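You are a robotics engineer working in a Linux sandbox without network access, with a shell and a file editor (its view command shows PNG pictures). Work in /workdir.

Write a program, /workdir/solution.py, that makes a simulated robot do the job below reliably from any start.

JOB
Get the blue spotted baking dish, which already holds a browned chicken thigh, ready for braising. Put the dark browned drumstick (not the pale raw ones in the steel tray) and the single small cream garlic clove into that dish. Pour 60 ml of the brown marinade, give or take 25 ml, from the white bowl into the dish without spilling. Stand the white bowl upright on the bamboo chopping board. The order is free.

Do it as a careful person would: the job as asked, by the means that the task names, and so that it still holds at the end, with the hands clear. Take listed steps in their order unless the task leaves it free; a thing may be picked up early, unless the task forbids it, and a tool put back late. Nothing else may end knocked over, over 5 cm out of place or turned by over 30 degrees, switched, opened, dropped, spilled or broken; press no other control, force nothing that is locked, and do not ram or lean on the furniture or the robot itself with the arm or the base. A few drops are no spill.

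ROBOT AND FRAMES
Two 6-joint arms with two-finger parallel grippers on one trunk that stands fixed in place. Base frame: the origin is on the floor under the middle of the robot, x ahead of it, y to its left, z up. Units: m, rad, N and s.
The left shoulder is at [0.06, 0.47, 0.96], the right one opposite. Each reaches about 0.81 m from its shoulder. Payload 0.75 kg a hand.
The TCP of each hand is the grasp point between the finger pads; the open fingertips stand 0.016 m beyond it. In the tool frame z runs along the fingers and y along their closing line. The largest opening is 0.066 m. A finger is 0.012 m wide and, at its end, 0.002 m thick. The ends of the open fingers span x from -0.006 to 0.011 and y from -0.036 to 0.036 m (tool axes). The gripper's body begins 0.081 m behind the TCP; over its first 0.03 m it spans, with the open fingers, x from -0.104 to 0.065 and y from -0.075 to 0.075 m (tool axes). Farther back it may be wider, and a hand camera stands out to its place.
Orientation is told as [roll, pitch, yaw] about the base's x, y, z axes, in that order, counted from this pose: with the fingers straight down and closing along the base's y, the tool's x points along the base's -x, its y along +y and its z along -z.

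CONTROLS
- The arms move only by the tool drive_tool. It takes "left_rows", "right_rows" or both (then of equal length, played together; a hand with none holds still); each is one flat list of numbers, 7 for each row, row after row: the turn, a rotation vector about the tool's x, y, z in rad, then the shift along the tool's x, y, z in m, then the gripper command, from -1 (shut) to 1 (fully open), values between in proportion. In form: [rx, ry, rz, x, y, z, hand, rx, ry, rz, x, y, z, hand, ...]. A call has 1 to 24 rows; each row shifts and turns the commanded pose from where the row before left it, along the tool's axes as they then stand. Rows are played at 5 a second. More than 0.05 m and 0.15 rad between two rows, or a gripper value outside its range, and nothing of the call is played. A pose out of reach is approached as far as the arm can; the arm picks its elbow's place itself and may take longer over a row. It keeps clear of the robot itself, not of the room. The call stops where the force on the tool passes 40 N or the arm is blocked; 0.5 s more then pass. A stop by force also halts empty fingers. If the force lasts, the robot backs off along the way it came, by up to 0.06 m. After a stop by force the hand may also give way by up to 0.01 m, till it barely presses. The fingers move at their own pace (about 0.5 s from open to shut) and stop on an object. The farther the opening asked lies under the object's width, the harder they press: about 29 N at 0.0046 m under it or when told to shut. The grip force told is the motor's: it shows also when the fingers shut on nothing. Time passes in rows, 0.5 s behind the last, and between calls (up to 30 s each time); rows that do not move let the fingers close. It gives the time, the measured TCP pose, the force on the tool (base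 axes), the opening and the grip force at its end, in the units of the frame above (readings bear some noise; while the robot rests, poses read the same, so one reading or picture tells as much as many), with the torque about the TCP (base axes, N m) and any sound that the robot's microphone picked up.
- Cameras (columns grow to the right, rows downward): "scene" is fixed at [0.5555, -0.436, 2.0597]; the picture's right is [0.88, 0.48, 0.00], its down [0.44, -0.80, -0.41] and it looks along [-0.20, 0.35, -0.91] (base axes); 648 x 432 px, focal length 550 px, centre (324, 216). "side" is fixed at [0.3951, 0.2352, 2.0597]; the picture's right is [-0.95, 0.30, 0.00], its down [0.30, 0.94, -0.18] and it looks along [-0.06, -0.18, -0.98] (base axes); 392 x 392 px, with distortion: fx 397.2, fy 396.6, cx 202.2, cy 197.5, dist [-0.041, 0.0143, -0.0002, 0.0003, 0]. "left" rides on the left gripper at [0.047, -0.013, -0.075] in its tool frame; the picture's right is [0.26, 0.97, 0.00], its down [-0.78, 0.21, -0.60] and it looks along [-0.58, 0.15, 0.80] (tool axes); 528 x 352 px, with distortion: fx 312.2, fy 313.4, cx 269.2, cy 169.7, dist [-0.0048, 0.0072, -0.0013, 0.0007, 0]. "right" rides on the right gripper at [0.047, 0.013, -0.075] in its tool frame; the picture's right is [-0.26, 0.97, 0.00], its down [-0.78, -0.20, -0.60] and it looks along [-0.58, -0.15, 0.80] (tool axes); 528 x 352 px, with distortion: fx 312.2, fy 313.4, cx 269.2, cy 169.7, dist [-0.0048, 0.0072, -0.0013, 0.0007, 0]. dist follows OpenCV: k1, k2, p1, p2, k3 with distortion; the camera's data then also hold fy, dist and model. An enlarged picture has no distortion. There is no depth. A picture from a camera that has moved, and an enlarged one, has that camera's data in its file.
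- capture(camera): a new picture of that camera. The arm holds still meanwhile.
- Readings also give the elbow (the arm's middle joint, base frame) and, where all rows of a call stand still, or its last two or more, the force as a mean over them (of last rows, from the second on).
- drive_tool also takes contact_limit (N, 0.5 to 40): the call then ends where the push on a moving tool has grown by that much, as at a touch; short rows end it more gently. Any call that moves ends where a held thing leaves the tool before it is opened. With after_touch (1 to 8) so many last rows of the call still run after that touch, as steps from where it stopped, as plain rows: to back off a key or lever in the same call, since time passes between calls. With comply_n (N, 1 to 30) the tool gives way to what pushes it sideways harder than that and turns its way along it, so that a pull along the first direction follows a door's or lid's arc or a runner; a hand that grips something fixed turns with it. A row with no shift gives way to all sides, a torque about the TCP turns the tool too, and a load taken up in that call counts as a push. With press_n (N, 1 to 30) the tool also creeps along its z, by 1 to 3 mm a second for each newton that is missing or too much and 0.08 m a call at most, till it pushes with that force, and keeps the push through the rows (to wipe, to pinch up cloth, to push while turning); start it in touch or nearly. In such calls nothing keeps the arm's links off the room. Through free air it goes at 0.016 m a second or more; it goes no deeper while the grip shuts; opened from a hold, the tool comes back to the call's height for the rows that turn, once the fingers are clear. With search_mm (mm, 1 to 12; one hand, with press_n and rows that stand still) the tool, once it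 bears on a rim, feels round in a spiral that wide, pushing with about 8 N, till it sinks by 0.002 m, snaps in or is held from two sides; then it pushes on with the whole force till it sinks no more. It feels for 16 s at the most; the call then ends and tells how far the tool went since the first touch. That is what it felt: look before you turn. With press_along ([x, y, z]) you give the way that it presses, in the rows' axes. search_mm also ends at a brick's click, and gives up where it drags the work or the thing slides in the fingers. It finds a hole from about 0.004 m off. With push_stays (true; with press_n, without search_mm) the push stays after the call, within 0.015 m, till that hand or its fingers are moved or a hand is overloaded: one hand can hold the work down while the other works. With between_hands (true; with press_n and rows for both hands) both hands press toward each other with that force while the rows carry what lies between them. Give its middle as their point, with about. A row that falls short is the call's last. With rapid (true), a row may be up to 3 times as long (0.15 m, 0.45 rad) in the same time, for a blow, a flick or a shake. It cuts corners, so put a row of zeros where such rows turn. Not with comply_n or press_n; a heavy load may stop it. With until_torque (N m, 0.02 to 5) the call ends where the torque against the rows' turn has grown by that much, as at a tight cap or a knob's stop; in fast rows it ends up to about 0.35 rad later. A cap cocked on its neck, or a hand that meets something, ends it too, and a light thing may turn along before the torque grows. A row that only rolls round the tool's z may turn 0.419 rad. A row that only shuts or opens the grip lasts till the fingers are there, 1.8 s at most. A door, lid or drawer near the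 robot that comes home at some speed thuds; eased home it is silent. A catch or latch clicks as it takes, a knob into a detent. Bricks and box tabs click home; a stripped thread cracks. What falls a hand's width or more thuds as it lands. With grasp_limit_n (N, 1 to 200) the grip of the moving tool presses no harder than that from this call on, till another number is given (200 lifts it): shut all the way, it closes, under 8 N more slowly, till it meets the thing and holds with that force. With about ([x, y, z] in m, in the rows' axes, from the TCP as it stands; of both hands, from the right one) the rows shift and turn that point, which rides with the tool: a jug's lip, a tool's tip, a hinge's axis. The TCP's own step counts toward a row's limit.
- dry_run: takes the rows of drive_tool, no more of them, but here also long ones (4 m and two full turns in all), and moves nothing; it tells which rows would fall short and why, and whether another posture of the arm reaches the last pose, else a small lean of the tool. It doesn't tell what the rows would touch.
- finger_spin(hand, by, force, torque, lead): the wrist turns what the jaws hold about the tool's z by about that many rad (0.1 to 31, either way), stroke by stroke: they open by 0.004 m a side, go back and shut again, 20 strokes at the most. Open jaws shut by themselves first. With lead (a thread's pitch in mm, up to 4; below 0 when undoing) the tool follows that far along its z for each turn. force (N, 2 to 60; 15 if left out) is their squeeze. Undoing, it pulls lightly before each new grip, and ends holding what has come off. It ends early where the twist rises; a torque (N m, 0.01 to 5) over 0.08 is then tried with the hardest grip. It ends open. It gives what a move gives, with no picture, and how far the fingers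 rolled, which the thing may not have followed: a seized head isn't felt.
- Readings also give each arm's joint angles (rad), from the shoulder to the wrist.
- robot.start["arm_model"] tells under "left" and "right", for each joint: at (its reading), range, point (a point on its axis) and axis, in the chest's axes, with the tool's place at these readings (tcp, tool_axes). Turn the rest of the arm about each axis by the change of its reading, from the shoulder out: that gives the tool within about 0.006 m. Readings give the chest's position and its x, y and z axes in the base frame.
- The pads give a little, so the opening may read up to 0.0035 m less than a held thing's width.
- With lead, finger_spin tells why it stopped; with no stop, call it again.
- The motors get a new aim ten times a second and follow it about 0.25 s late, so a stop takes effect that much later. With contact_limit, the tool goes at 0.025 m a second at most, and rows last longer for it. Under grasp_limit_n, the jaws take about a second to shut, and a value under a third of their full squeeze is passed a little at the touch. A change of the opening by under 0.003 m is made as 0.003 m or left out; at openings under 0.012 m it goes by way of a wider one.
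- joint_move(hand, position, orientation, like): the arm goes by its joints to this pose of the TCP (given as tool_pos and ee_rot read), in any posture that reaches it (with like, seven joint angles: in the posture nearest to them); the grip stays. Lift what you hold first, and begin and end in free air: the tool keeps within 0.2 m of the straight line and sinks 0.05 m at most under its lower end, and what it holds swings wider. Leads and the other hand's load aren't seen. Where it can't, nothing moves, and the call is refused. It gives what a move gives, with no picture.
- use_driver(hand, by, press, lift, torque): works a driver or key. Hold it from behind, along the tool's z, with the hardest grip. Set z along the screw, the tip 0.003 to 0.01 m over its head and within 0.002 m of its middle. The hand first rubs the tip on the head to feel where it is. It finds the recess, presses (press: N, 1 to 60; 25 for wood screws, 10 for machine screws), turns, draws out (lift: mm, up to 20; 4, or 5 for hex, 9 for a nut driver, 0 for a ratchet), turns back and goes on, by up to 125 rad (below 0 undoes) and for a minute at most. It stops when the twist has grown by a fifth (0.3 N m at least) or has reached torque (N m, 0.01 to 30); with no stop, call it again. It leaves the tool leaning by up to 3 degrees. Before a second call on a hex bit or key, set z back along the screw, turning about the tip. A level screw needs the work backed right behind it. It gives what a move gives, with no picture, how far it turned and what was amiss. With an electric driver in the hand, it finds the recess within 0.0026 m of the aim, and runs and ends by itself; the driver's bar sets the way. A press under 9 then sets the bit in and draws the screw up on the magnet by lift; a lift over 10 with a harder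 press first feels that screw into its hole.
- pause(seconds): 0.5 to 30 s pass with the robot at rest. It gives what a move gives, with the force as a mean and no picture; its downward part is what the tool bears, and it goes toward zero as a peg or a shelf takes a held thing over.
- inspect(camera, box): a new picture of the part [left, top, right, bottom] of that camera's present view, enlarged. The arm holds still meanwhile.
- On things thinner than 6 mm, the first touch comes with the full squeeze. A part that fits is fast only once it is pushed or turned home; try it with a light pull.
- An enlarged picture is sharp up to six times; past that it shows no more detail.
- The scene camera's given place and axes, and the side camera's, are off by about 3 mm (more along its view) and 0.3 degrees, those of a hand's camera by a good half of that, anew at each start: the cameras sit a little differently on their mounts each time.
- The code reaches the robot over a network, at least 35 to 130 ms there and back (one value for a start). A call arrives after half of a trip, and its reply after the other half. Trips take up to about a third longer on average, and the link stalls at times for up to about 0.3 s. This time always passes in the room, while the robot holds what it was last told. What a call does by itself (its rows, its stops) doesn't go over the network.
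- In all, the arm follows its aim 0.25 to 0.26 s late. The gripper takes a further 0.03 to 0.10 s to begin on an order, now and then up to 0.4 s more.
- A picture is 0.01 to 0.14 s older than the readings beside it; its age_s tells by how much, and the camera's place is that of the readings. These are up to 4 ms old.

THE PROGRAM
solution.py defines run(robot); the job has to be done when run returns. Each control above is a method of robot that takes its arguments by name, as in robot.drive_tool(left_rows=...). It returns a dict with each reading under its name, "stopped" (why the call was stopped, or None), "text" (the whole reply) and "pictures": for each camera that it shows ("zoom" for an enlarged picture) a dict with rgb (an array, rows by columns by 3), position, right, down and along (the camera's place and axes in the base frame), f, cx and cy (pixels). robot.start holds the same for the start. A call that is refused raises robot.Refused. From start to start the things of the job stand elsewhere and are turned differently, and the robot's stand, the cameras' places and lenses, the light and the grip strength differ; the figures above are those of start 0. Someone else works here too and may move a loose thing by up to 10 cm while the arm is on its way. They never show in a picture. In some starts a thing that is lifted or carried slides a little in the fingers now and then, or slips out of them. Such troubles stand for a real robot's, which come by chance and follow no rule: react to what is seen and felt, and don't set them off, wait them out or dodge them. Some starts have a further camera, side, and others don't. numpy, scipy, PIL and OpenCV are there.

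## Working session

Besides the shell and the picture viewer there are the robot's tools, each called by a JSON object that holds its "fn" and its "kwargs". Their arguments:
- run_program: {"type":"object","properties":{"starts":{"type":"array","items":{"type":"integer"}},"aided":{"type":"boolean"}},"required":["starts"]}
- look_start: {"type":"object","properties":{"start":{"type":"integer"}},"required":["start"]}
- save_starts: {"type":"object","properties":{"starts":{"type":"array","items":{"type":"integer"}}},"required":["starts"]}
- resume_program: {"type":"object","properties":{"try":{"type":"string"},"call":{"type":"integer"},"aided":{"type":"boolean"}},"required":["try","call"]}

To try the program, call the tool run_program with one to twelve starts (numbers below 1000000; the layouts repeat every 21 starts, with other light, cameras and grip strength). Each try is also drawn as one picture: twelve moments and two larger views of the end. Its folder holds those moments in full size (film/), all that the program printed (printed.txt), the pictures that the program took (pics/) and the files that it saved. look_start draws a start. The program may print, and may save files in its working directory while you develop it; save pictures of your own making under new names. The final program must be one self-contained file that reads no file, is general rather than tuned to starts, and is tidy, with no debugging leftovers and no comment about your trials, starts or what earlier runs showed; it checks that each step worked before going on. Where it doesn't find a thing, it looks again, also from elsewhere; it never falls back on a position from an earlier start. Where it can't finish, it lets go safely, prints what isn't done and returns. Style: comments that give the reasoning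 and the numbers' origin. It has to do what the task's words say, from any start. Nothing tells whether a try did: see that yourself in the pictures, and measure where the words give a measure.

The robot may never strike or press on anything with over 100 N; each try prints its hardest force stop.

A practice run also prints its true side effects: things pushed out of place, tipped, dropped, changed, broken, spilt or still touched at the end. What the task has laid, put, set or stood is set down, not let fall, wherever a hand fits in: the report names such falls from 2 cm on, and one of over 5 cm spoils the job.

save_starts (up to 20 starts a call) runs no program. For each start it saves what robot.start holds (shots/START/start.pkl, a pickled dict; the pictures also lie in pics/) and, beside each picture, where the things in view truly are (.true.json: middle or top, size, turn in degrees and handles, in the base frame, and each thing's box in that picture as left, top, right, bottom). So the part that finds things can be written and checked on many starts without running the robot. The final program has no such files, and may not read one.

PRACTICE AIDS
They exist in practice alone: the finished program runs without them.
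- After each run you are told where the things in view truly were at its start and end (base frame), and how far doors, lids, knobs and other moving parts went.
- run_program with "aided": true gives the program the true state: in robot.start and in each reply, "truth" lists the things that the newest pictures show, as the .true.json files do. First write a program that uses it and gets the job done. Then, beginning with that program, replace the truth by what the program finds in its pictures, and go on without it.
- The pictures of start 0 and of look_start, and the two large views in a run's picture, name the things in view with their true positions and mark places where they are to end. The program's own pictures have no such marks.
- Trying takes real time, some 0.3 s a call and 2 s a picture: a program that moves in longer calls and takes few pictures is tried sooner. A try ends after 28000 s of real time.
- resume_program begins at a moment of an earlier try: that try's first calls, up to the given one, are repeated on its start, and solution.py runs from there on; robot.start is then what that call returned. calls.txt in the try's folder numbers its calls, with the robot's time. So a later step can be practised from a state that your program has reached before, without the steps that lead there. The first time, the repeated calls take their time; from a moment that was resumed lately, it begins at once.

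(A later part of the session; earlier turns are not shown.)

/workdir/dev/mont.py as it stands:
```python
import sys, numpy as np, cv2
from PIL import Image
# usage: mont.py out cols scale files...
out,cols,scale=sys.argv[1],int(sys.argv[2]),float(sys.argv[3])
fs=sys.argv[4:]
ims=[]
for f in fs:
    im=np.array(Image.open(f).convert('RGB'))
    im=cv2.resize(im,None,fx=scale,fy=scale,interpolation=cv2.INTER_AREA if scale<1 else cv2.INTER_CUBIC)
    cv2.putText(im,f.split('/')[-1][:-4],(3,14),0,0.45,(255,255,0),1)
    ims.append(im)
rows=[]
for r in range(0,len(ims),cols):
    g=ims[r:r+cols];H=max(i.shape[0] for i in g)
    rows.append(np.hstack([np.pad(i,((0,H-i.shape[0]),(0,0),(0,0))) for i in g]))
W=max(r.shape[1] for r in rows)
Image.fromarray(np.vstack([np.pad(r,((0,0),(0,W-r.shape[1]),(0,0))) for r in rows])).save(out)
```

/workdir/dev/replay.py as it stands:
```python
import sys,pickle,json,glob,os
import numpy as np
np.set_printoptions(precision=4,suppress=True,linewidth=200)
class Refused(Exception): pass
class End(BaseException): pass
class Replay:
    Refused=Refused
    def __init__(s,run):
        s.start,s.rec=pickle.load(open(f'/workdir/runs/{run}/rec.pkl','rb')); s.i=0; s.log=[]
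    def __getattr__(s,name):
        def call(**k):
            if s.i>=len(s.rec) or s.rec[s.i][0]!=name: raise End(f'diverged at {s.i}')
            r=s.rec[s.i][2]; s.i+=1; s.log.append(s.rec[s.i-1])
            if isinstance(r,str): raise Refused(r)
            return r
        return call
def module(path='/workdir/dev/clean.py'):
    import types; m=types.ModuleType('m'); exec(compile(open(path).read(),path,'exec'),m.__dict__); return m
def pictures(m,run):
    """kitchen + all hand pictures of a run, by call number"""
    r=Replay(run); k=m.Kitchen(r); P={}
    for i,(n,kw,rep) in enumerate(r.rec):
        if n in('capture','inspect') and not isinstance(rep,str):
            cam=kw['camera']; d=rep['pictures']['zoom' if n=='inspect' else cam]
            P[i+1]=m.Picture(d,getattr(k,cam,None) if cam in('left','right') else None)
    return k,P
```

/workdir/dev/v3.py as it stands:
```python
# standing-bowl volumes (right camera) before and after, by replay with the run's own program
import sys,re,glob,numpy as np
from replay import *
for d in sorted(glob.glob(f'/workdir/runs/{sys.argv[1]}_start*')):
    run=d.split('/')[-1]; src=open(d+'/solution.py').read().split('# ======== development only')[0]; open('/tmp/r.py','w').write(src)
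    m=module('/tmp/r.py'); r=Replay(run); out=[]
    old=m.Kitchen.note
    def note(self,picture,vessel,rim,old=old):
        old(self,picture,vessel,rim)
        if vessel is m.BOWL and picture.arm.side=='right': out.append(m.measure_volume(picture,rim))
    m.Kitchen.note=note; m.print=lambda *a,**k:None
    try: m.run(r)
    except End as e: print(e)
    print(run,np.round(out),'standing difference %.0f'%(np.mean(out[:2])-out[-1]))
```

{"fn": "run_program", "kwargs": {"starts": [124,125,126,127,128,129,130,131,132,133,134,135]}}

```text
start 124: the program ran to its end; ended at 196 s after 168 calls; force stops 0; side effects: none; picture: runs/029_start124/film.png
truly, at the start (base frame, m): browned chicken drumstick middle [0.53, -0.241, 0.94], turned -90.0 degrees; spotted baking dish middle [0.4, -0.05, 0.939], turned -105.0 degrees; garlic clove middle [0.37, -0.25, 0.924], turned -90.0 degrees; marinade bowl middle [0.427, 0.307, 0.934], turned -4.0 degrees; chopping board top [0.46, -0.08, 0.918], turned -90.0 degrees; browned chicken thigh middle [0.384, -0.011, 0.946], turned -90.0 degrees; bamboo chopping board middle [0.465, -0.082, 0.914], turned -92.0 degrees; oven temperature dial middle [0.243, 0.502, 0.806], turned to 0.0 degrees (shut 0.0, open 260.0); rice cup middle [0.35, -0.51, 0.926], turned -90.0 degrees; hob four zone key middle [0.579, 0.54, 0.906], slid to -0.0 (shut 0.0, open 0.002); hob three zone key middle [0.579, 0.58, 0.906], slid to -0.0 (shut 0.0, open 0.002); hob two zone key middle [0.579, 0.62, 0.906], slid to -0.0 (shut 0.0, open 0.002); hob one zone key middle [0.579, 0.66, 0.906], slid to -0.0 (shut 0.0, open 0.002); marinated chicken thigh middle [0.609, 0.269, 0.919]
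truly, at the end (base frame, m): browned chicken drumstick middle [0.411, -0.074, 0.947], turned -83.0 degrees; spotted baking dish middle [0.4, -0.05, 0.939], turned -105.0 degrees; garlic clove middle [0.424, -0.117, 0.931], turned -79.0 degrees; marinade bowl middle [0.564, 0.073, 0.952], turned 57.0 degrees; chopping board top [0.46, -0.08, 0.918], turned -90.0 degrees; rice cup middle [0.35, -0.51, 0.926], turned -90.0 degrees; kitchen scale middle [0.42, -0.69, 0.909], turned -90.0 degrees; oven temperature dial middle [0.243, 0.502, 0.806], turned to 0.0 degrees (shut 0.0, open 260.0); kitchen scale tare button middle [0.334, -0.745, 0.919], slid to -0.0 (shut 0.0, open 0.002); hob four zone key middle [0.579, 0.54, 0.906], slid to -0.0 (shut 0.0, open 0.002); hob three zone key middle [0.579, 0.58, 0.906], slid to -0.0 (shut 0.0, open 0.002); hob two zone key middle [0.579, 0.62, 0.906], slid to -0.0 (shut 0.0, open 0.002); hob one zone key middle [0.579, 0.66, 0.906], slid to -0.0 (shut 0.0, open 0.002); lime middle [0.637, -0.583, 0.93], turned -92.0 degrees; marinated chicken thigh middle [0.609, 0.269, 0.919]; lime middle [0.659, -0.545, 0.929], turned -92.0 degrees
truly, parts that move: oven temperature dial turns from 0 (shut) to 260 (open) degrees: 0 at the start, 0 to 0 on the way, 0 at the end; hob four zone key slides from 0 (shut) to 2 (open) mm: -0 at the start, -0 to -0 on the way, -0 at the end; hob three zone key slides from 0 (shut) to 2 (open) mm: -0 at the start, -0 to -0 on the way, -0 at the end; hob two zone key slides from 0 (shut) to 2 (open) mm: -0 at the start, -0 to -0 on the way, -0 at the end; hob one zone key slides from 0 (shut) to 2 (open) mm: -0 at the start, -0 to -0 on the way, -0 at the end; top drawer slides from 0 (shut) to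 475 (open) mm: 0 at the start, 0 to 0 on the way, 0 at the end; crockery cupboard door turns from 0 (shut) to 94 (open) degrees: 0 at the start, 0 to 0 on the way, 0 at the end; hob plus key slides from 0 (shut) to 2 (open) mm: -0 at the start, -0 to -0 on the way, -0 at the end

start 125: the program ran to its end; ended at 192 s after 170 calls; force stops 0; side effects: none; picture: runs/029_start125/film.png
truly, at the start (base frame, m): browned chicken drumstick middle [0.53, -0.191, 0.94], turned -90.0 degrees; spotted baking dish middle [0.4, 0.0, 0.939], turned -105.0 degrees; garlic clove middle [0.37, -0.2, 0.924], turned -90.0 degrees; marinade bowl middle [0.354, 0.308, 0.934], turned -167.0 degrees; chopping board top [0.46, -0.03, 0.918], turned -90.0 degrees; browned chicken thigh middle [0.384, 0.039, 0.946], turned -90.0 degrees; bamboo chopping board middle [0.465, -0.032, 0.914], turned -92.0 degrees; rice cup middle [0.35, -0.46, 0.926], turned -90.0 degrees
truly, at the end (base frame, m): browned chicken drumstick middle [0.411, -0.033, 0.947], turned -92.0 degrees; spotted baking dish middle [0.4, 0.0, 0.939], turned -105.0 degrees; garlic clove middle [0.325, -0.012, 0.931], turned -83.0 degrees; marinade bowl middle [0.565, 0.126, 0.952], turned -158.0 degrees; chopping board top [0.46, -0.03, 0.918], turned -90.0 degrees; rice cup middle [0.35, -0.46, 0.926], turned -90.0 degrees; kitchen scale middle [0.42, -0.64, 0.909], turned -90.0 degrees; kitchen scale tare button middle [0.334, -0.695, 0.919], slid to -0.0 (shut 0.0, open 0.002); oven temperature dial middle [0.243, 0.552, 0.806], turned to 0.0 degrees (shut 0.0, open 260.0); hob four zone key middle [0.579, 0.59, 0.906], slid to -0.0 (shut 0.0, open 0.002); lime middle [0.637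, -0.533, 0.93], turned -92.0 degrees; hob three zone key middle [0.579, 0.63, 0.906], slid to -0.0 (shut 0.0, open 0.002); mug middle [0.37, -0.83, 0.947], turned -60.0 degrees; marinated chicken thigh middle [0.609, 0.319, 0.919]; lime middle [0.659, -0.495, 0.929], turned -92.0 degrees; red onion middle [0.654, -0.58, 0.934], turned -92.0 degrees
truly, parts that move: oven temperature dial turns from 0 (shut) to 260 (open) degrees: 0 at the start, 0 to 0 on the way, 0 at the end; hob four zone key slides from 0 (shut) to 2 (open) mm: -0 at the start, -0 to -0 on the way, -0 at the end; hob three zone key slides from 0 (shut) to 2 (open) mm: -0 at the start, -0 to -0 on the way, -0 at the end; top drawer slides from 0 (shut) to 475 (open) mm: 0 at the start, 0 to 0 on the way, 0 at the end; second drawer slides from 0 (shut) to 475 (open) mm: 0 at the start, 0 to 0 on the way, 0 at the end; hob two zone key slides from 0 (shut) to 2 (open) mm: -0 at the start, -0 to -0 on the way, -0 at the end; hob one zone key slides from 0 (shut) to 2 (open) mm: -0 at the start, -0 to -0 on the way, -0 at the end; kitchen scale tare button slides from 0 (shut) to 2 (open) mm: -0 at the start, -0 to -0 on the way, -0 at the end

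start 126: the program ran to its end; ended at 208 s after 165 calls; force stops 0; side effects: none; picture: runs/029_start126/film.png
truly, at the start (base frame, m): browned chicken drumstick middle [0.58, -0.191, 0.94], turned -90.0 degrees; spotted baking dish middle [0.45, 0.0, 0.939], turned -105.0 degrees; garlic clove middle [0.42, -0.2, 0.924], turned -90.0 degrees; marinade bowl middle [0.407, 0.343, 0.934], turned 171.0 degrees; chopping board top [0.51, -0.03, 0.918], turned -90.0 degrees; kitchen scale tare button middle [0.384, -0.695, 0.919], slid to -0.0 (shut 0.0, open 0.002); browned chicken thigh middle [0.434, 0.04, 0.946], turned -90.0 degrees; mug middle [0.42, -0.83, 0.947], turned -60.0 degrees; kitchen scale middle [0.47, -0.64, 0.909], turned -90.0 degrees; rice cup middle [0.4, -0.46, 0.926], turned -90.0 degrees; bamboo chopping board middle [0.515, -0.031, 0.914], turned -92.0 degrees; mug middle [0.43, -0.96, 0.947], turned -150.0 degrees
truly, at the end (base frame, m): browned chicken drumstick middle [0.469, -0.034, 0.947], turned -92.0 degrees; spotted baking dish middle [0.45, 0.0, 0.939], turned -105.0 degrees; garlic clove middle [0.385, -0.028, 0.931], turned -112.0 degrees; marinade bowl middle [0.613, 0.127, 0.952], turned -126.0 degrees; chopping board top [0.51, -0.03, 0.918], turned -90.0 degrees; rice cup middle [0.4, -0.46, 0.926], turned -90.0 degrees; kitchen scale tare button middle [0.384, -0.695, 0.919], slid to -0.0 (shut 0.0, open 0.002); kitchen scale middle [0.47, -0.64, 0.909], turned -90.0 degrees; oven temperature dial middle [0.293, 0.552, 0.806], turned to 0.0 degrees (shut 0.0, open 260.0); mug middle [0.42, -0.83, 0.947], turned -60.0 degrees; hob four zone key middle [0.629, 0.59, 0.906], slid to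 -0.0 (shut 0.0, open 0.002); hob three zone key middle [0.629, 0.63, 0.906], slid to -0.0 (shut 0.0, open 0.002)
truly, parts that move: kitchen scale tare button slides from 0 (shut) to 2 (open) mm: -0 at the start, -0 to -0 on the way, -0 at the end; oven temperature dial turns from 0 (shut) to 260 (open) degrees: 0 at the start, 0 to 0 on the way, 0 at the end; hob four zone key slides from 0 (shut) to 2 (open) mm: -0 at the start, -0 to -0 on the way, -0 at the end; hob three zone key slides from 0 (shut) to 2 (open) mm: -0 at the start, -0 to -0 on the way, -0 at the end; top drawer slides from 0 (shut) to 475 (open) mm: 0 at the start, 0 to 0 on the way, 0 at the end; crockery cupboard door turns from 0 (shut) to 94 (open) degrees: 0 at the start, 0 to 0 on the way, 0 at the end; second drawer slides from 0 (shut) to 475 (open) mm: 0 at the start, 0 to 0 on the way, 0 at the end; hob two zone key slides from 0 (shut) to 2 (open) mm: -0 at the start, -0 to -0 on the way, -0 at the end

start 127: the program ran to its end; ended at 189 s after 165 calls; force stops 0; side effects: none; picture: runs/029_start127/film.png
truly, at the start (base frame, m): browned chicken drumstick middle [0.58, -0.191, 0.94], turned -90.0 degrees; spotted baking dish middle [0.45, 0.0, 0.939], turned -105.0 degrees; garlic clove middle [0.42, -0.2, 0.924], turned -90.0 degrees; marinade bowl middle [0.446, 0.365, 0.934], turned 77.0 degrees; chopping board top [0.51, -0.03, 0.918], turned -90.0 degrees; browned chicken thigh middle [0.434, 0.039, 0.946], turned -90.0 degrees; bamboo chopping board middle [0.515, -0.032, 0.914], turned -92.0 degrees; rice cup middle [0.4, -0.46, 0.926], turned -90.0 degrees
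truly, at the end (base frame, m): browned chicken drumstick middle [0.467, -0.024, 0.947], turned -87.0 degrees; spotted baking dish middle [0.45, 0.0, 0.939], turned -105.0 degrees; garlic clove middle [0.376, -0.023, 0.931], turned -118.0 degrees; marinade bowl middle [0.614, 0.124, 0.952], turned 134.0 degrees; chopping board top [0.51, -0.03, 0.918], turned -90.0 degrees; rice cup middle [0.4, -0.46, 0.926], turned -90.0 degrees; kitchen scale tare button middle [0.384, -0.695, 0.919], slid to -0.0 (shut 0.0, open 0.002); kitchen scale middle [0.47, -0.64, 0.909], turned -90.0 degrees; oven temperature dial middle [0.293, 0.552, 0.806], turned to 0.0 degrees (shut 0.0, open 260.0); mug middle [0.42, -0.83, 0.947], turned -60.0 degrees; hob four zone key middle [0.629, 0.59, 0.906], slid to -0.0 (shut 0.0, open 0.002)
truly, parts that move: oven temperature dial turns from 0 (shut) to 260 (open) degrees: 0 at the start, 0 to 0 on the way, 0 at the end; hob four zone key slides from 0 (shut) to 2 (open) mm: -0 at the start, -0 to -0 on the way, -0 at the end; hob three zone key slides from 0 (shut) to 2 (open) mm: -0 at the start, -0 to -0 on the way, -0 at the end; top drawer slides from 0 (shut) to 475 (open) mm: 0 at the start, 0 to 0 on the way, 0 at the end; crockery cupboard door turns from 0 (shut) to 94 (open) degrees: 0 at the start, 0 to 0 on the way, 0 at the end; second drawer slides from 0 (shut) to 475 (open) mm: 0 at the start, 0 to 0 on the way, 0 at the end; hob two zone key slides from 0 (shut) to 2 (open) mm: -0 at the start, -0 to -0 on the way, -0 at the end; hob one zone key slides from 0 (shut) to 2 (open) mm: -0 at the start, -0 to -0 on the way, -0 at the end

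start 128: the program ran to its end; ended at 195 s after 169 calls; force stops 0; side effects: none; picture: runs/029_start128/film.png
truly, at the start (base frame, m): browned chicken drumstick middle [0.53, -0.191, 0.94], turned -90.0 degrees; spotted baking dish middle [0.4, 0.0, 0.939], turned -105.0 degrees; garlic clove middle [0.37, -0.2, 0.924], turned -90.0 degrees; marinade bowl middle [0.392, 0.309, 0.934], turned -83.0 degrees; chopping board top [0.46, -0.03, 0.918], turned -90.0 degrees; browned chicken thigh middle [0.384, 0.039, 0.946], turned -90.0 degrees; bamboo chopping board middle [0.465, -0.032, 0.914], turned -92.0 degrees; rice cup middle [0.35, -0.46, 0.926], turned -90.0 degrees
truly, at the end (base frame, m): browned chicken drumstick middle [0.418, -0.023, 0.947], turned -88.0 degrees; spotted baking dish middle [0.4, 0.0, 0.939], turned -105.0 degrees; garlic clove middle [0.324, -0.011, 0.931], turned -87.0 degrees; marinade bowl middle [0.564, 0.122, 0.952], turned -72.0 degrees; chopping board top [0.46, -0.03, 0.918], turned -90.0 degrees; rice cup middle [0.35, -0.46, 0.926], turned -90.0 degrees; kitchen scale middle [0.42, -0.64, 0.909], turned -90.0 degrees; kitchen scale tare button middle [0.334, -0.695, 0.919], slid to -0.0 (shut 0.0, open 0.002); oven temperature dial middle [0.243, 0.552, 0.806], turned to 0.0 degrees (shut 0.0, open 260.0); hob four zone key middle [0.579, 0.59, 0.906], slid to -0.0 (shut 0.0, open 0.002); lime middle [0.637, -0.533, 0.93], turned -92.0 degrees; marinated chicken thigh middle [0.609, 0.319, 0.919]; mug middle [0.37, -0.83, 0.947], turned -60.0 degrees; lime middle [0.659, -0.495, 0.929], turned -92.0 degrees; red onion middle [0.654, -0.58, 0.934], turned -92.0 degrees
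truly, parts that move: oven temperature dial turns from 0 (shut) to 260 (open) degrees: 0 at the start, 0 to 0 on the way, 0 at the end; hob four zone key slides from 0 (shut) to 2 (open) mm: -0 at the start, -0 to -0 on the way, -0 at the end; top drawer slides from 0 (shut) to 475 (open) mm: 0 at the start, 0 to 0 on the way, 0 at the end; crockery cupboard door turns from 0 (shut) to 94 (open) degrees: 0 at the start, 0 to 0 on the way, 0 at the end; second drawer slides from 0 (shut) to 475 (open) mm: 0 at the start, 0 to 0 on the way, 0 at the end; hob three zone key slides from 0 (shut) to 2 (open) mm: -0 at the start, -0 to -0 on the way, -0 at the end; hob two zone key slides from 0 (shut) to 2 (open) mm: -0 at the start, -0 to -0 on the way, -0 at the end; hob one zone key slides from 0 (shut) to 2 (open) mm: -0 at the start, -0 to -0 on the way, -0 at the end

start 129: the program ran to its end; ended at 211 s after 174 calls; force stops 0; side effects: none; picture: runs/029_start129/film.png
truly, at the start (base frame, m): browned chicken drumstick middle [0.58, -0.241, 0.94], turned -90.0 degrees; spotted baking dish middle [0.45, -0.05, 0.939], turned -105.0 degrees; garlic clove middle [0.42, -0.25, 0.924], turned -90.0 degrees; marinade bowl middle [0.5, 0.363, 0.934], turned -77.0 degrees; chopping board top [0.51, -0.08, 0.918], turned -90.0 degrees; kitchen scale tare button middle [0.384, -0.745, 0.919], slid to -0.0 (shut 0.0, open 0.002); mug middle [0.42, -0.88, 0.947], turned -60.0 degrees; kitchen scale middle [0.47, -0.69, 0.909], turned -90.0 degrees; rice cup middle [0.4, -0.51, 0.926], turned -90.0 degrees; oven temperature dial middle [0.293, 0.502, 0.806], turned to 0.0 degrees (shut 0.0, open 260.0); hob four zone key middle [0.629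, 0.54, 0.906], slid to -0.0 (shut 0.0, open 0.002); hob three zone key middle [0.629, 0.58, 0.906], slid to -0.0 (shut 0.0, open 0.002); mug middle [0.43, -1.01, 0.947], turned -150.0 degrees; hob two zone key middle [0.629, 0.62, 0.906], slid to -0.0 (shut 0.0, open 0.002)
truly, at the end (base frame, m): browned chicken drumstick middle [0.464, -0.08, 0.947], turned -85.0 degrees; spotted baking dish middle [0.45, -0.05, 0.939], turned -105.0 degrees; garlic clove middle [0.382, -0.082, 0.931], turned -107.0 degrees; marinade bowl middle [0.617, 0.079, 0.952], turned -26.0 degrees; chopping board top [0.51, -0.08, 0.918], turned -90.0 degrees; rice cup middle [0.4, -0.51, 0.926], turned -90.0 degrees; oven temperature dial middle [0.293, 0.502, 0.806], turned to 0.0 degrees (shut 0.0, open 260.0); kitchen scale middle [0.47, -0.69, 0.909], turned -90.0 degrees; kitchen scale tare button middle [0.384, -0.745, 0.919], slid to -0.0 (shut 0.0, open 0.002); hob four zone key middle [0.629, 0.54, 0.906], slid to -0.0 (shut 0.0, open 0.002); hob three zone key middle [0.629, 0.58, 0.906], slid to -0.0 (shut 0.0, open 0.002); hob two zone key middle [0.629, 0.62, 0.906], slid to -0.0 (shut 0.0, open 0.002)
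truly, parts that move: kitchen scale tare button slides from 0 (shut) to 2 (open) mm: -0 at the start, -0 to -0 on the way, -0 at the end; oven temperature dial turns from 0 (shut) to 260 (open) degrees: 0 at the start, 0 to 0 on the way, 0 at the end; hob four zone key slides from 0 (shut) to 2 (open) mm: -0 at the start, -0 to -0 on the way, -0 at the end; hob three zone key slides from 0 (shut) to 2 (open) mm: -0 at the start, -0 to -0 on the way, -0 at the end; hob two zone key slides from 0 (shut) to 2 (open) mm: -0 at the start, -0 to -0 on the way, -0 at the end; top drawer slides from 0 (shut) to 475 (open) mm: 0 at the start, 0 to 0 on the way, 0 at the end; second drawer slides from 0 (shut) to 475 (open) mm: 0 at the start, 0 to 0 on the way, 0 at the end; hob one zone key slides from 0 (shut) to 2 (open) mm: -0 at the start, -0 to -0 on the way, -0 at the end

start 130: the program ran to its end; ended at 202 s after 163 calls; force stops 0; side effects: none; picture: runs/029_start130/film.png
truly, at the start (base frame, m): browned chicken drumstick middle [0.58, -0.291, 0.94], turned -90.0 degrees; spotted baking dish middle [0.45, -0.1, 0.939], turned -105.0 degrees; garlic clove middle [0.42, -0.3, 0.924], turned -90.0 degrees; marinade bowl middle [0.492, 0.265, 0.934], turned 73.0 degrees; chopping board top [0.51, -0.13, 0.918], turned -90.0 degrees; kitchen scale tare button middle [0.384, -0.795, 0.919], slid to -0.0 (shut 0.0, open 0.002); rice cup middle [0.4, -0.56, 0.926], turned -90.0 degrees; kitchen scale middle [0.47, -0.74, 0.909], turned -90.0 degrees; oven temperature dial middle [0.293, 0.452, 0.806], turned to 0.0 degrees (shut 0.0, open 260.0); mug middle [0.42, -0.93, 0.947], turned -60.0 degrees; hob four zone key middle [0.629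, 0.49, 0.906], slid to -0.0 (shut 0.0, open 0.002); hob three zone key middle [0.629, 0.53, 0.906], slid to -0.0 (shut 0.0, open 0.002); hob two zone key middle [0.629, 0.57, 0.906], slid to -0.0 (shut 0.0, open 0.002)
truly, at the end (base frame, m): browned chicken drumstick middle [0.469, -0.131, 0.947], turned -87.0 degrees; spotted baking dish middle [0.45, -0.1, 0.939], turned -105.0 degrees; garlic clove middle [0.379, -0.112, 0.931], turned -85.0 degrees; marinade bowl middle [0.614, 0.022, 0.952], turned 121.0 degrees; chopping board top [0.51, -0.13, 0.918], turned -90.0 degrees; rice cup middle [0.4, -0.56, 0.926], turned -90.0 degrees; oven temperature dial middle [0.293, 0.452, 0.806], turned to 0.0 degrees (shut 0.0, open 260.0); kitchen scale middle [0.47, -0.74, 0.909], turned -90.0 degrees; kitchen scale tare button middle [0.384, -0.795, 0.919], slid to -0.0 (shut 0.0, open 0.002); hob four zone key middle [0.629, 0.49, 0.906], slid to -0.0 (shut 0.0, open 0.002); hob three zone key middle [0.629, 0.53, 0.906], slid to -0.0 (shut 0.0, open 0.002); hob two zone key middle [0.629, 0.57, 0.906], slid to -0.0 (shut 0.0, open 0.002); hob one zone key middle [0.629, 0.61, 0.906], slid to -0.0 (shut 0.0, open 0.002)
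truly, parts that move: kitchen scale tare button slides from 0 (shut) to 2 (open) mm: -0 at the start, -0 to -0 on the way, -0 at the end; oven temperature dial turns from 0 (shut) to 260 (open) degrees: 0 at the start, 0 to 0 on the way, 0 at the end; hob four zone key slides from 0 (shut) to 2 (open) mm: -0 at the start, -0 to -0 on the way, -0 at the end; hob three zone key slides from 0 (shut) to 2 (open) mm: -0 at the start, -0 to -0 on the way, -0 at the end; hob two zone key slides from 0 (shut) to 2 (open) mm: -0 at the start, -0 to -0 on the way, -0 at the end; hob one zone key slides from 0 (shut) to 2 (open) mm: -0 at the start, -0 to -0 on the way, -0 at the end; top drawer slides from 0 (shut) to 475 (open) mm: 0 at the start, 0 to 0 on the way, 0 at the end; crockery cupboard door turns from 0 (shut) to 94 (open) degrees: 0 at the start, 0 to 0 on the way, 0 at the end

start 131: the program ran to its end; ended at 210 s after 163 calls; force stops 0; side effects: none; picture: runs/029_start131/film.png
truly, at the start (base frame, m): browned chicken drumstick middle [0.53, -0.191, 0.94], turned -90.0 degrees; spotted baking dish middle [0.4, 0.0, 0.939], turned -105.0 degrees; garlic clove middle [0.37, -0.2, 0.924], turned -90.0 degrees; marinade bowl middle [0.366, 0.344, 0.934], turned -134.0 degrees; chopping board top [0.46, -0.03, 0.918], turned -90.0 degrees; browned chicken thigh middle [0.384, 0.039, 0.946], turned -90.0 degrees; bamboo chopping board middle [0.465, -0.032, 0.914], turned -92.0 degrees; rice cup middle [0.35, -0.46, 0.926], turned -90.0 degrees
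truly, at the end (base frame, m): browned chicken drumstick middle [0.421, -0.028, 0.947], turned -85.0 degrees; spotted baking dish middle [0.4, 0.0, 0.939], turned -105.0 degrees; garlic clove middle [0.339, -0.039, 0.931], turned -90.0 degrees; marinade bowl middle [0.566, 0.128, 0.952], turned -133.0 degrees; chopping board top [0.46, -0.03, 0.918], turned -90.0 degrees; rice cup middle [0.35, -0.46, 0.926], turned -90.0 degrees; kitchen scale middle [0.42, -0.64, 0.909], turned -90.0 degrees; kitchen scale tare button middle [0.334, -0.695, 0.919], slid to -0.0 (shut 0.0, open 0.002); oven temperature dial middle [0.243, 0.552, 0.806], turned to 0.0 degrees (shut 0.0, open 260.0); hob four zone key middle [0.579, 0.59, 0.906], slid to -0.0 (shut 0.0, open 0.002); lime middle [0.637, -0.533, 0.93], turned -92.0 degrees; mug middle [0.37, -0.83, 0.947], turned -60.0 degrees; marinated chicken thigh middle [0.609, 0.319, 0.919]; lime middle [0.659, -0.495, 0.929], turned -92.0 degrees; red onion middle [0.654, -0.58, 0.934], turned -92.0 degrees
truly, parts that move: oven temperature dial turns from 0 (shut) to 260 (open) degrees: 0 at the start, 0 to 0 on the way, 0 at the end; hob four zone key slides from 0 (shut) to 2 (open) mm: -0 at the start, -0 to -0 on the way, -0 at the end; hob three zone key slides from 0 (shut) to 2 (open) mm: -0 at the start, -0 to -0 on the way, -0 at the end; kitchen scale tare button slides from 0 (shut) to 2 (open) mm: -0 at the start, -0 to -0 on the way, -0 at the end; top drawer slides from 0 (shut) to 475 (open) mm: 0 at the start, 0 to 0 on the way, 0 at the end; crockery cupboard door turns from 0 (shut) to 94 (open) degrees: 0 at the start, 0 to 0 on the way, 0 at the end; hob two zone key slides from 0 (shut) to 2 (open) mm: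 -0 at the start, -0 to -0 on the way, -0 at the end; hob one zone key slides from 0 (shut) to 2 (open) mm: -0 at the start, -0 to -0 on the way, -0 at the end

start 132: the program ran to its end; ended at 195 s after 173 calls; force stops 0; side effects: none; picture: runs/029_start132/film.png
truly, at the start (base frame, m): browned chicken drumstick middle [0.53, -0.291, 0.94], turned -90.0 degrees; spotted baking dish middle [0.4, -0.1, 0.939], turned -105.0 degrees; garlic clove middle [0.37, -0.3, 0.924], turned -90.0 degrees; marinade bowl middle [0.455, 0.277, 0.934], turned -74.0 degrees; chopping board top [0.46, -0.13, 0.918], turned -90.0 degrees; browned chicken thigh middle [0.384, -0.06, 0.946], turned -90.0 degrees; bamboo chopping board middle [0.465, -0.131, 0.914], turned -92.0 degrees; oven temperature dial middle [0.243, 0.452, 0.806], turned to 0.0 degrees (shut 0.0, open 260.0); hob four zone key middle [0.579, 0.49, 0.906], slid to -0.0 (shut 0.0, open 0.002); hob three zone key middle [0.579, 0.53, 0.906], slid to -0.0 (shut 0.0, open 0.002); hob two zone key middle [0.579, 0.57, 0.906], slid to -0.0 (shut 0.0, open 0.002); hob one zone key middle [0.579, 0.61, 0.906], slid to -0.0 (shut 0.0, open 0.002); rice cup middle [0.35, -0.56, 0.926], turned -90.0 degrees; hob plus key middle [0.579, 0.67, 0.906], slid to -0.0 (shut 0.0, open 0.002); hob minus key middle [0.579, 0.71, 0.906], slid to -0.0 (shut 0.0, open 0.002)
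truly, at the end (base frame, m): browned chicken drumstick middle [0.425, -0.128, 0.947], turned -85.0 degrees; spotted baking dish middle [0.4, -0.1, 0.939], turned -105.0 degrees; garlic clove middle [0.342, -0.139, 0.931], turned -89.0 degrees; marinade bowl middle [0.563, 0.028, 0.952], turned -15.0 degrees; chopping board top [0.46, -0.13, 0.918], turned -90.0 degrees; rice cup middle [0.35, -0.56, 0.926], turned -90.0 degrees; oven temperature dial middle [0.243, 0.452, 0.806], turned to 0.0 degrees (shut 0.0, open 260.0); hob four zone key middle [0.579, 0.49, 0.906], slid to -0.0 (shut 0.0, open 0.002); hob three zone key middle [0.579, 0.53, 0.906], slid to -0.0 (shut 0.0, open 0.002); kitchen scale middle [0.42, -0.74, 0.909], turned -90.0 degrees; hob two zone key middle [0.579, 0.57, 0.906], slid to -0.0 (shut 0.0, open 0.002); hob one zone key middle [0.579, 0.61, 0.906], slid to -0.0 (shut 0.0, open 0.002); kitchen scale tare button middle [0.334, -0.795, 0.919], slid to -0.0 (shut 0.0, open 0.002); hob plus key middle [0.579, 0.67, 0.906], slid to -0.0 (shut 0.0, open 0.002); lime middle [0.637, -0.633, 0.93], turned -92.0 degrees; lime middle [0.659, -0.595, 0.929], turned -92.0 degrees
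truly, parts that move: oven temperature dial turns from 0 (shut) to 260 (open) degrees: 0 at the start, 0 to 0 on the way, 0 at the end; hob four zone key slides from 0 (shut) to 2 (open) mm: -0 at the start, -0 to -0 on the way, -0 at the end; hob three zone key slides from 0 (shut) to 2 (open) mm: -0 at the start, -0 to -0 on the way, -0 at the end; hob two zone key slides from 0 (shut) to 2 (open) mm: -0 at the start, -0 to -0 on the way, -0 at the end; hob one zone key slides from 0 (shut) to 2 (open) mm: -0 at the start, -0 to -0 on the way, -0 at the end; hob plus key slides from 0 (shut) to 2 (open) mm: -0 at the start, -0 to -0 on the way, -0 at the end; hob minus key slides from 0 (shut) to 2 (open) mm: -0 at the start, -0 to -0 on the way, -0 at the end; top drawer slides from 0 (shut) to 475 (open) mm: 0 at the start, 0 to 0 on the way, 0 at the end

start 133: the program ran to its end; ended at 205 s after 169 calls; force stops 0; side effects: none; picture: runs/029_start133/film.png
truly, at the start (base frame, m): browned chicken drumstick middle [0.53, -0.191, 0.94], turned -90.0 degrees; spotted baking dish middle [0.4, 0.0, 0.939], turned -105.0 degrees; garlic clove middle [0.37, -0.2, 0.924], turned -90.0 degrees; marinade bowl middle [0.445, 0.349, 0.934], turned -67.0 degrees; chopping board top [0.46, -0.03, 0.918], turned -90.0 degrees; browned chicken thigh middle [0.384, 0.039, 0.946], turned -90.0 degrees; bamboo chopping board middle [0.465, -0.032, 0.914], turned -92.0 degrees; rice cup middle [0.35, -0.46, 0.926], turned -90.0 degrees
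truly, at the end (base frame, m): browned chicken drumstick middle [0.409, -0.037, 0.947], turned -91.0 degrees; spotted baking dish middle [0.4, 0.0, 0.939], turned -105.0 degrees; garlic clove middle [0.335, -0.035, 0.931], turned -103.0 degrees; marinade bowl middle [0.569, 0.121, 0.952], turned -63.0 degrees; chopping board top [0.46, -0.03, 0.918], turned -90.0 degrees; rice cup middle [0.35, -0.46, 0.926], turned -90.0 degrees; kitchen scale middle [0.42, -0.64, 0.909], turned -90.0 degrees; kitchen scale tare button middle [0.334, -0.695, 0.919], slid to -0.0 (shut 0.0, open 0.002); oven temperature dial middle [0.243, 0.552, 0.806], turned to 0.0 degrees (shut 0.0, open 260.0); hob four zone key middle [0.579, 0.59, 0.906], slid to -0.0 (shut 0.0, open 0.002); lime middle [0.637, -0.533, 0.93], turned -92.0 degrees; mug middle [0.37, -0.83, 0.947], turned -60.0 degrees; hob three zone key middle [0.579, 0.63, 0.906], slid to -0.0 (shut 0.0, open 0.002); marinated chicken thigh middle [0.609, 0.319, 0.919]; lime middle [0.659, -0.495, 0.929], turned -92.0 degrees; hob two zone key middle [0.579, 0.67, 0.906], slid to -0.0 (shut 0.0, open 0.002)
truly, parts that move: oven temperature dial turns from 0 (shut) to 260 (open) degrees: 0 at the start, 0 to 0 on the way, 0 at the end; hob four zone key slides from 0 (shut) to 2 (open) mm: -0 at the start, -0 to -0 on the way, -0 at the end; hob three zone key slides from 0 (shut) to 2 (open) mm: -0 at the start, -0 to -0 on the way, -0 at the end; hob two zone key slides from 0 (shut) to 2 (open) mm: -0 at the start, -0 to -0 on the way, -0 at the end; top drawer slides from 0 (shut) to 475 (open) mm: 0 at the start, 0 to 0 on the way, 0 at the end; second drawer slides from 0 (shut) to 475 (open) mm: 0 at the start,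 0 to 0 on the way, 0 at the end; hob one zone key slides from 0 (shut) to 2 (open) mm: -0 at the start, -0 to -0 on the way, -0 at the end; kitchen scale tare button slides from 0 (shut) to 2 (open) mm: -0 at the start, -0 to -0 on the way, -0 at the end

start 134: the program ran to its end; ended at 186 s after 166 calls; force stops 0; side effects: none; picture: runs/029_start134/film.png
truly, at the start (base frame, m): browned chicken drumstick middle [0.53, -0.291, 0.94], turned -90.0 degrees; spotted baking dish middle [0.4, -0.1, 0.939], turned -105.0 degrees; garlic clove middle [0.37, -0.3, 0.924], turned -90.0 degrees; marinade bowl middle [0.373, 0.33, 0.934], turned -51.0 degrees; chopping board top [0.46, -0.13, 0.918], turned -90.0 degrees; kitchen scale tare button middle [0.334, -0.795, 0.919], slid to -0.0 (shut 0.0, open 0.002); rice cup middle [0.35, -0.56, 0.926], turned -90.0 degrees; kitchen scale middle [0.42, -0.74, 0.909], turned -90.0 degrees; mug middle [0.37, -0.93, 0.947], turned -60.0 degrees; oven temperature dial middle [0.243, 0.452, 0.806], turned to 0.0 degrees (shut 0.0, open 260.0); hob four zone key middle [0.579, 0.49, 0.906], slid to -0.0 (shut 0.0, open 0.002); hob three zone key middle [0.579, 0.53, 0.906], slid to -0.0 (shut 0.0, open 0.002); hob two zone key middle [0.579, 0.57, 0.906], slid to -0.0 (shut 0.0, open 0.002); hob one zone key middle [0.579, 0.61, 0.906], slid to -0.0 (shut 0.0, open 0.002); hob plus key middle [0.579, 0.67, 0.906], slid to -0.0 (shut 0.0, open 0.002); hob minus key middle [0.579, 0.71, 0.906], slid to -0.0 (shut 0.0, open 0.002)
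truly, at the end (base frame, m): browned chicken drumstick middle [0.419, -0.127, 0.947], turned -85.0 degrees; spotted baking dish middle [0.4, -0.1, 0.939], turned -105.0 degrees; garlic clove middle [0.338, -0.137, 0.931], turned -86.0 degrees; marinade bowl middle [0.565, 0.021, 0.952], turned -1.0 degrees; chopping board top [0.46, -0.13, 0.918], turned -90.0 degrees; rice cup middle [0.35, -0.56, 0.926], turned -90.0 degrees; oven temperature dial middle [0.243, 0.452, 0.806], turned to 0.0 degrees (shut 0.0, open 260.0); hob four zone key middle [0.579, 0.49, 0.906], slid to -0.0 (shut 0.0, open 0.002); hob three zone key middle [0.579, 0.53, 0.906], slid to -0.0 (shut 0.0, open 0.002); kitchen scale middle [0.42, -0.74, 0.909], turned -90.0 degrees; hob two zone key middle [0.579, 0.57, 0.906], slid to -0.0 (shut 0.0, open 0.002); hob one zone key middle [0.579, 0.61, 0.906], slid to -0.0 (shut 0.0, open 0.002); kitchen scale tare button middle [0.334, -0.795, 0.919], slid to -0.0 (shut 0.0, open 0.002); hob plus key middle [0.579, 0.67, 0.906], slid to -0.0 (shut 0.0, open 0.002); lime middle [0.637, -0.633, 0.93], turned -92.0 degrees; lime middle [0.659, -0.595, 0.929], turned -92.0 degrees
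truly, parts that move: kitchen scale tare button slides from 0 (shut) to 2 (open) mm: -0 at the start, -0 to -0 on the way, -0 at the end; oven temperature dial turns from 0 (shut) to 260 (open) degrees: 0 at the start, 0 to 0 on the way, 0 at the end; hob four zone key slides from 0 (shut) to 2 (open) mm: -0 at the start, -0 to -0 on the way, -0 at the end; hob three zone key slides from 0 (shut) to 2 (open) mm: -0 at the start, -0 to -0 on the way, -0 at the end; hob two zone key slides from 0 (shut) to 2 (open) mm: -0 at the start, -0 to -0 on the way, -0 at the end; hob one zone key slides from 0 (shut) to 2 (open) mm: -0 at the start, -0 to -0 on the way, -0 at the end; hob plus key slides from 0 (shut) to 2 (open) mm: -0 at the start, -0 to -0 on the way, -0 at the end; hob minus key slides from 0 (shut) to 2 (open) mm: -0 at the start, -0 to -0 on the way, -0 at the end

start 135: the program ran to its end; ended at 189 s after 164 calls; force stops 0; side effects: none; picture: runs/029_start135/film.png
truly, at the start (base frame, m): browned chicken drumstick middle [0.53, -0.191, 0.94], turned -90.0 degrees; spotted baking dish middle [0.4, 0.0, 0.939], turned -105.0 degrees; garlic clove middle [0.37, -0.2, 0.924], turned -90.0 degrees; marinade bowl middle [0.458, 0.39, 0.934], turned 88.0 degrees; chopping board top [0.46, -0.03, 0.918], turned -90.0 degrees; browned chicken thigh middle [0.384, 0.04, 0.946], turned -90.0 degrees; bamboo chopping board middle [0.465, -0.031, 0.914], turned -92.0 degrees; rice cup middle [0.35, -0.46, 0.926], turned -90.0 degrees
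truly, at the end (base frame, m): browned chicken drumstick middle [0.419, -0.037, 0.947], turned -92.0 degrees; spotted baking dish middle [0.4, 0.0, 0.939], turned -105.0 degrees; garlic clove middle [0.342, -0.04, 0.931], turned -90.0 degrees; marinade bowl middle [0.565, 0.123, 0.952], turned 82.0 degrees; chopping board top [0.46, -0.03, 0.918], turned -90.0 degrees; rice cup middle [0.35, -0.46, 0.926], turned -90.0 degrees; kitchen scale middle [0.42, -0.64, 0.909], turned -90.0 degrees; kitchen scale tare button middle [0.334, -0.695, 0.919], slid to -0.0 (shut 0.0, open 0.002); oven temperature dial middle [0.243, 0.552, 0.806], turned to 0.0 degrees (shut 0.0, open 260.0); hob four zone key middle [0.579, 0.59, 0.906], slid to -0.0 (shut 0.0, open 0.002); hob three zone key middle [0.579, 0.63, 0.906], slid to -0.0 (shut 0.0, open 0.002); lime middle [0.637, -0.533, 0.93], turned -92.0 degrees; mug middle [0.37, -0.83, 0.947], turned -60.0 degrees; marinated chicken thigh middle [0.609, 0.319, 0.919]; lime middle [0.659, -0.495, 0.929], turned -92.0 degrees; hob two zone key middle [0.579, 0.67, 0.906], slid to -0.0 (shut 0.0, open 0.002)
truly, parts that move: oven temperature dial turns from 0 (shut) to 260 (open) degrees: 0 at the start, 0 to 0 on the way, 0 at the end; hob four zone key slides from 0 (shut) to 2 (open) mm: -0 at the start, -0 to -0 on the way, -0 at the end; hob three zone key slides from 0 (shut) to 2 (open) mm: -0 at the start, -0 to -0 on the way, -0 at the end; hob two zone key slides from 0 (shut) to 2 (open) mm: -0 at the start, -0 to -0 on the way, -0 at the end; kitchen scale tare button slides from 0 (shut) to 2 (open) mm: -0 at the start, -0 to -0 on the way, -0 at the end; top drawer slides from 0 (shut) to 475 (open) mm: 0 at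 the start, 0 to 0 on the way, 0 at the end; hob one zone key slides from 0 (shut) to 2 (open) mm: -0 at the start, -0 to -0 on the way, -0 at the end; hob plus key slides from 0 (shut) to 2 (open) mm: -0 at the start, -0 to -0 on the way, -0 at the end
```

```bash
cd /workdir/dev; ls; python3 rep.py 029; python3 v3.py 029
```

```text
D.pkl
__pycache__
base.py
build.sh
calib.py
clean.py
clean018.py
col.py
e1.py
e2.py
e3.py
e30.py
e31.py
e32.py
e33.py
e4.py
e5.py
e6.py
e7.py
e8.py
e9.py
ed.py
exp1.py
exp2.py
exp3.py
exp4.py
exp5.py
exp6.py
feas.py
fitd.py
forces.py
g1.py
g2.py
g3.py
h1.py
lag.pkl
lay.py
m0.png
m1.png
m1.py
m2.png
m3.png
mask.py
mont.py
montage.py
montage2.py
parts
parts_bak1
pic.py
q1.py
rep.py
replay.py
t1.py
t10.py
t11.py
t12.py
t13.py
t14.py
t15.py
t16.py
t17.py
t18.py
t19.py
t2.py
t20.py
t21.py
t22.py
t23.py
t24.py
t25.py
t3.py
t30.py
t31.py
t4.py
t5.py
t6.py
t7.py
t8.py
t9.py
trace.py
v.png
v1.py
v2.png
v2.py
v3.py
vis.py
== 029_start124
   width 0.0178 | put w0.0176 | width 0.0124 | put w0.0124 | poured 56 of 128 | Done, with 56 ml of marinade. | calls 168 time 196.1 cpu 12 | droop -3..2, -10..-0 qmin 0.76 | last in-pour 55
== 029_start125
   width 0.018 | put w0.0177 | width 0.012 | put w0.0120 | REFUSED joint_move it found no way there; nothing moved | REFUSED joint_move it found no way there; nothing moved | poured 56 of 103 | Done, with 56 ml of marinade. | calls 170 time 192.2 cpu 9 | droop -4..4, -11..1 qmin 0.80 | last in-pour 53
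== 029_start126
   width 0.0185 | put w0.0183 | width 0.0122 | put w0.0120 | REFUSED joint_move it found no way there; nothing moved | poured 58 of 109 | Done, with 58 ml of marinade. | calls 165 time 208.3 cpu 14 | droop -1..4, -13..2 qmin 0.74 | last in-pour 55
== 029_start127
   width 0.0189 | put w0.0186 | width 0.0124 | put w0.0119 | poured 51 of 108 | Done, with 51 ml of marinade. | calls 165 time 188.5 cpu 12 | droop -5..3, -12..2 qmin 0.75 | last in-pour 50
== 029_start128
   width 0.0179 | put w0.0179 | width 0.0122 | put w0.0122 | poured 55 of 120 | Done, with 55 ml of marinade. | calls 169 time 195.3 cpu 10 | droop -5..4, -13..2 qmin 0.77 | last in-pour 54
== 029_start129
   width 0.0178 | put w0.0178 | width 0.0124 | put w0.0124 | REFUSED joint_move it found no way there; nothing moved | REFUSED joint_move it found no way there; nothing moved | poured 50 of 111 | Done, with 50 ml of marinade. | calls 174 time 210.6 cpu 12 | droop -5..6, -11..2 qmin 0.75 | last in-pour 50
== 029_start130
   width 0.018 | put w0.0177 | width 0.0122 | put w0.0122 | poured 54 of 119 | Done, with 54 ml of marinade. | calls 163 time 202.0 cpu 14 | droop -5..3, -14..-2 qmin 0.74 | last in-pour 52
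== 029_start131
   width 0.0181 | put w0.0176 | width 0.0126 | put w0.0124 | poured 53 of 103 | Done, with 53 ml of marinade. | calls 163 time 209.6 cpu 13 | droop -5..2, -10..-0 qmin 0.73 | last in-pour 51
== 029_start132
   width 0.0177 | put w0.0174 | width 0.0125 | put w0.0122 | REFUSED joint_move it found no way there; nothing moved | REFUSED joint_move it found no way there; nothing moved | poured 61 of 104 | REFUSED joint_move it found no way there; nothing moved | Done, with 61 ml of marinade. | calls 173 time 194.9 cpu 11 | droop -4..2, -12..-1 qmin 0.77 | last in-pour 57
== 029_start133
   width 0.0179 | put w0.0179 | width 0.0125 | put w0.0125 | REFUSED joint_move it found no way there; nothing moved | REFUSED joint_move it found no way there; nothing moved | poured 60 of 123 | Done, with 60 ml of marinade. | calls 169 time 204.9 cpu 10 | droop -3..3, -13..-1 qmin 0.79 | last in-pour 58
== 029_start134
   width 0.0177 | put w0.0175 | width 0.0123 | put w0.0123 | poured 54 of 107 | Done, with 54 ml of marinade. | calls 166 time 186.2 cpu 12 | droop -3..3, -14..0 qmin 0.76 | last in-pour 51
== 029_start135
   width 0.018 | put w0.0177 | width 0.0123 | put w0.0123 | REFUSED joint_move it found no way there; nothing moved | REFUSED joint_move it found no way there; nothing moved | poured 49 of 130 | Done, with 49 ml of marinade. | calls 164 time 189.2 cpu 10 | droop -6..2, -11..-0 qmin 0.77 | last in-pour 50
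029_start124 [154. 151.  84.] standing difference 69
029_start125 [118. 122.  58.] standing difference 62
029_start126 [127. 125.  66.] standing difference 60
029_start127 [138. 130.  68.] standing difference 66
029_start128 [116. 134.  76.] standing difference 49
029_start129 [132. 128.  72.] standing difference 57
029_start130 [122. 128.  79.] standing difference 46
029_start131 [115. 121.  65.] standing difference 53
029_start132 [107. 119.  56.] standing difference 57
029_start133 [140. 146.  75.] standing difference 68
029_start134 [130. 125.  66.] standing difference 62
029_start135 [166. 149.  92.] standing difference 66
```

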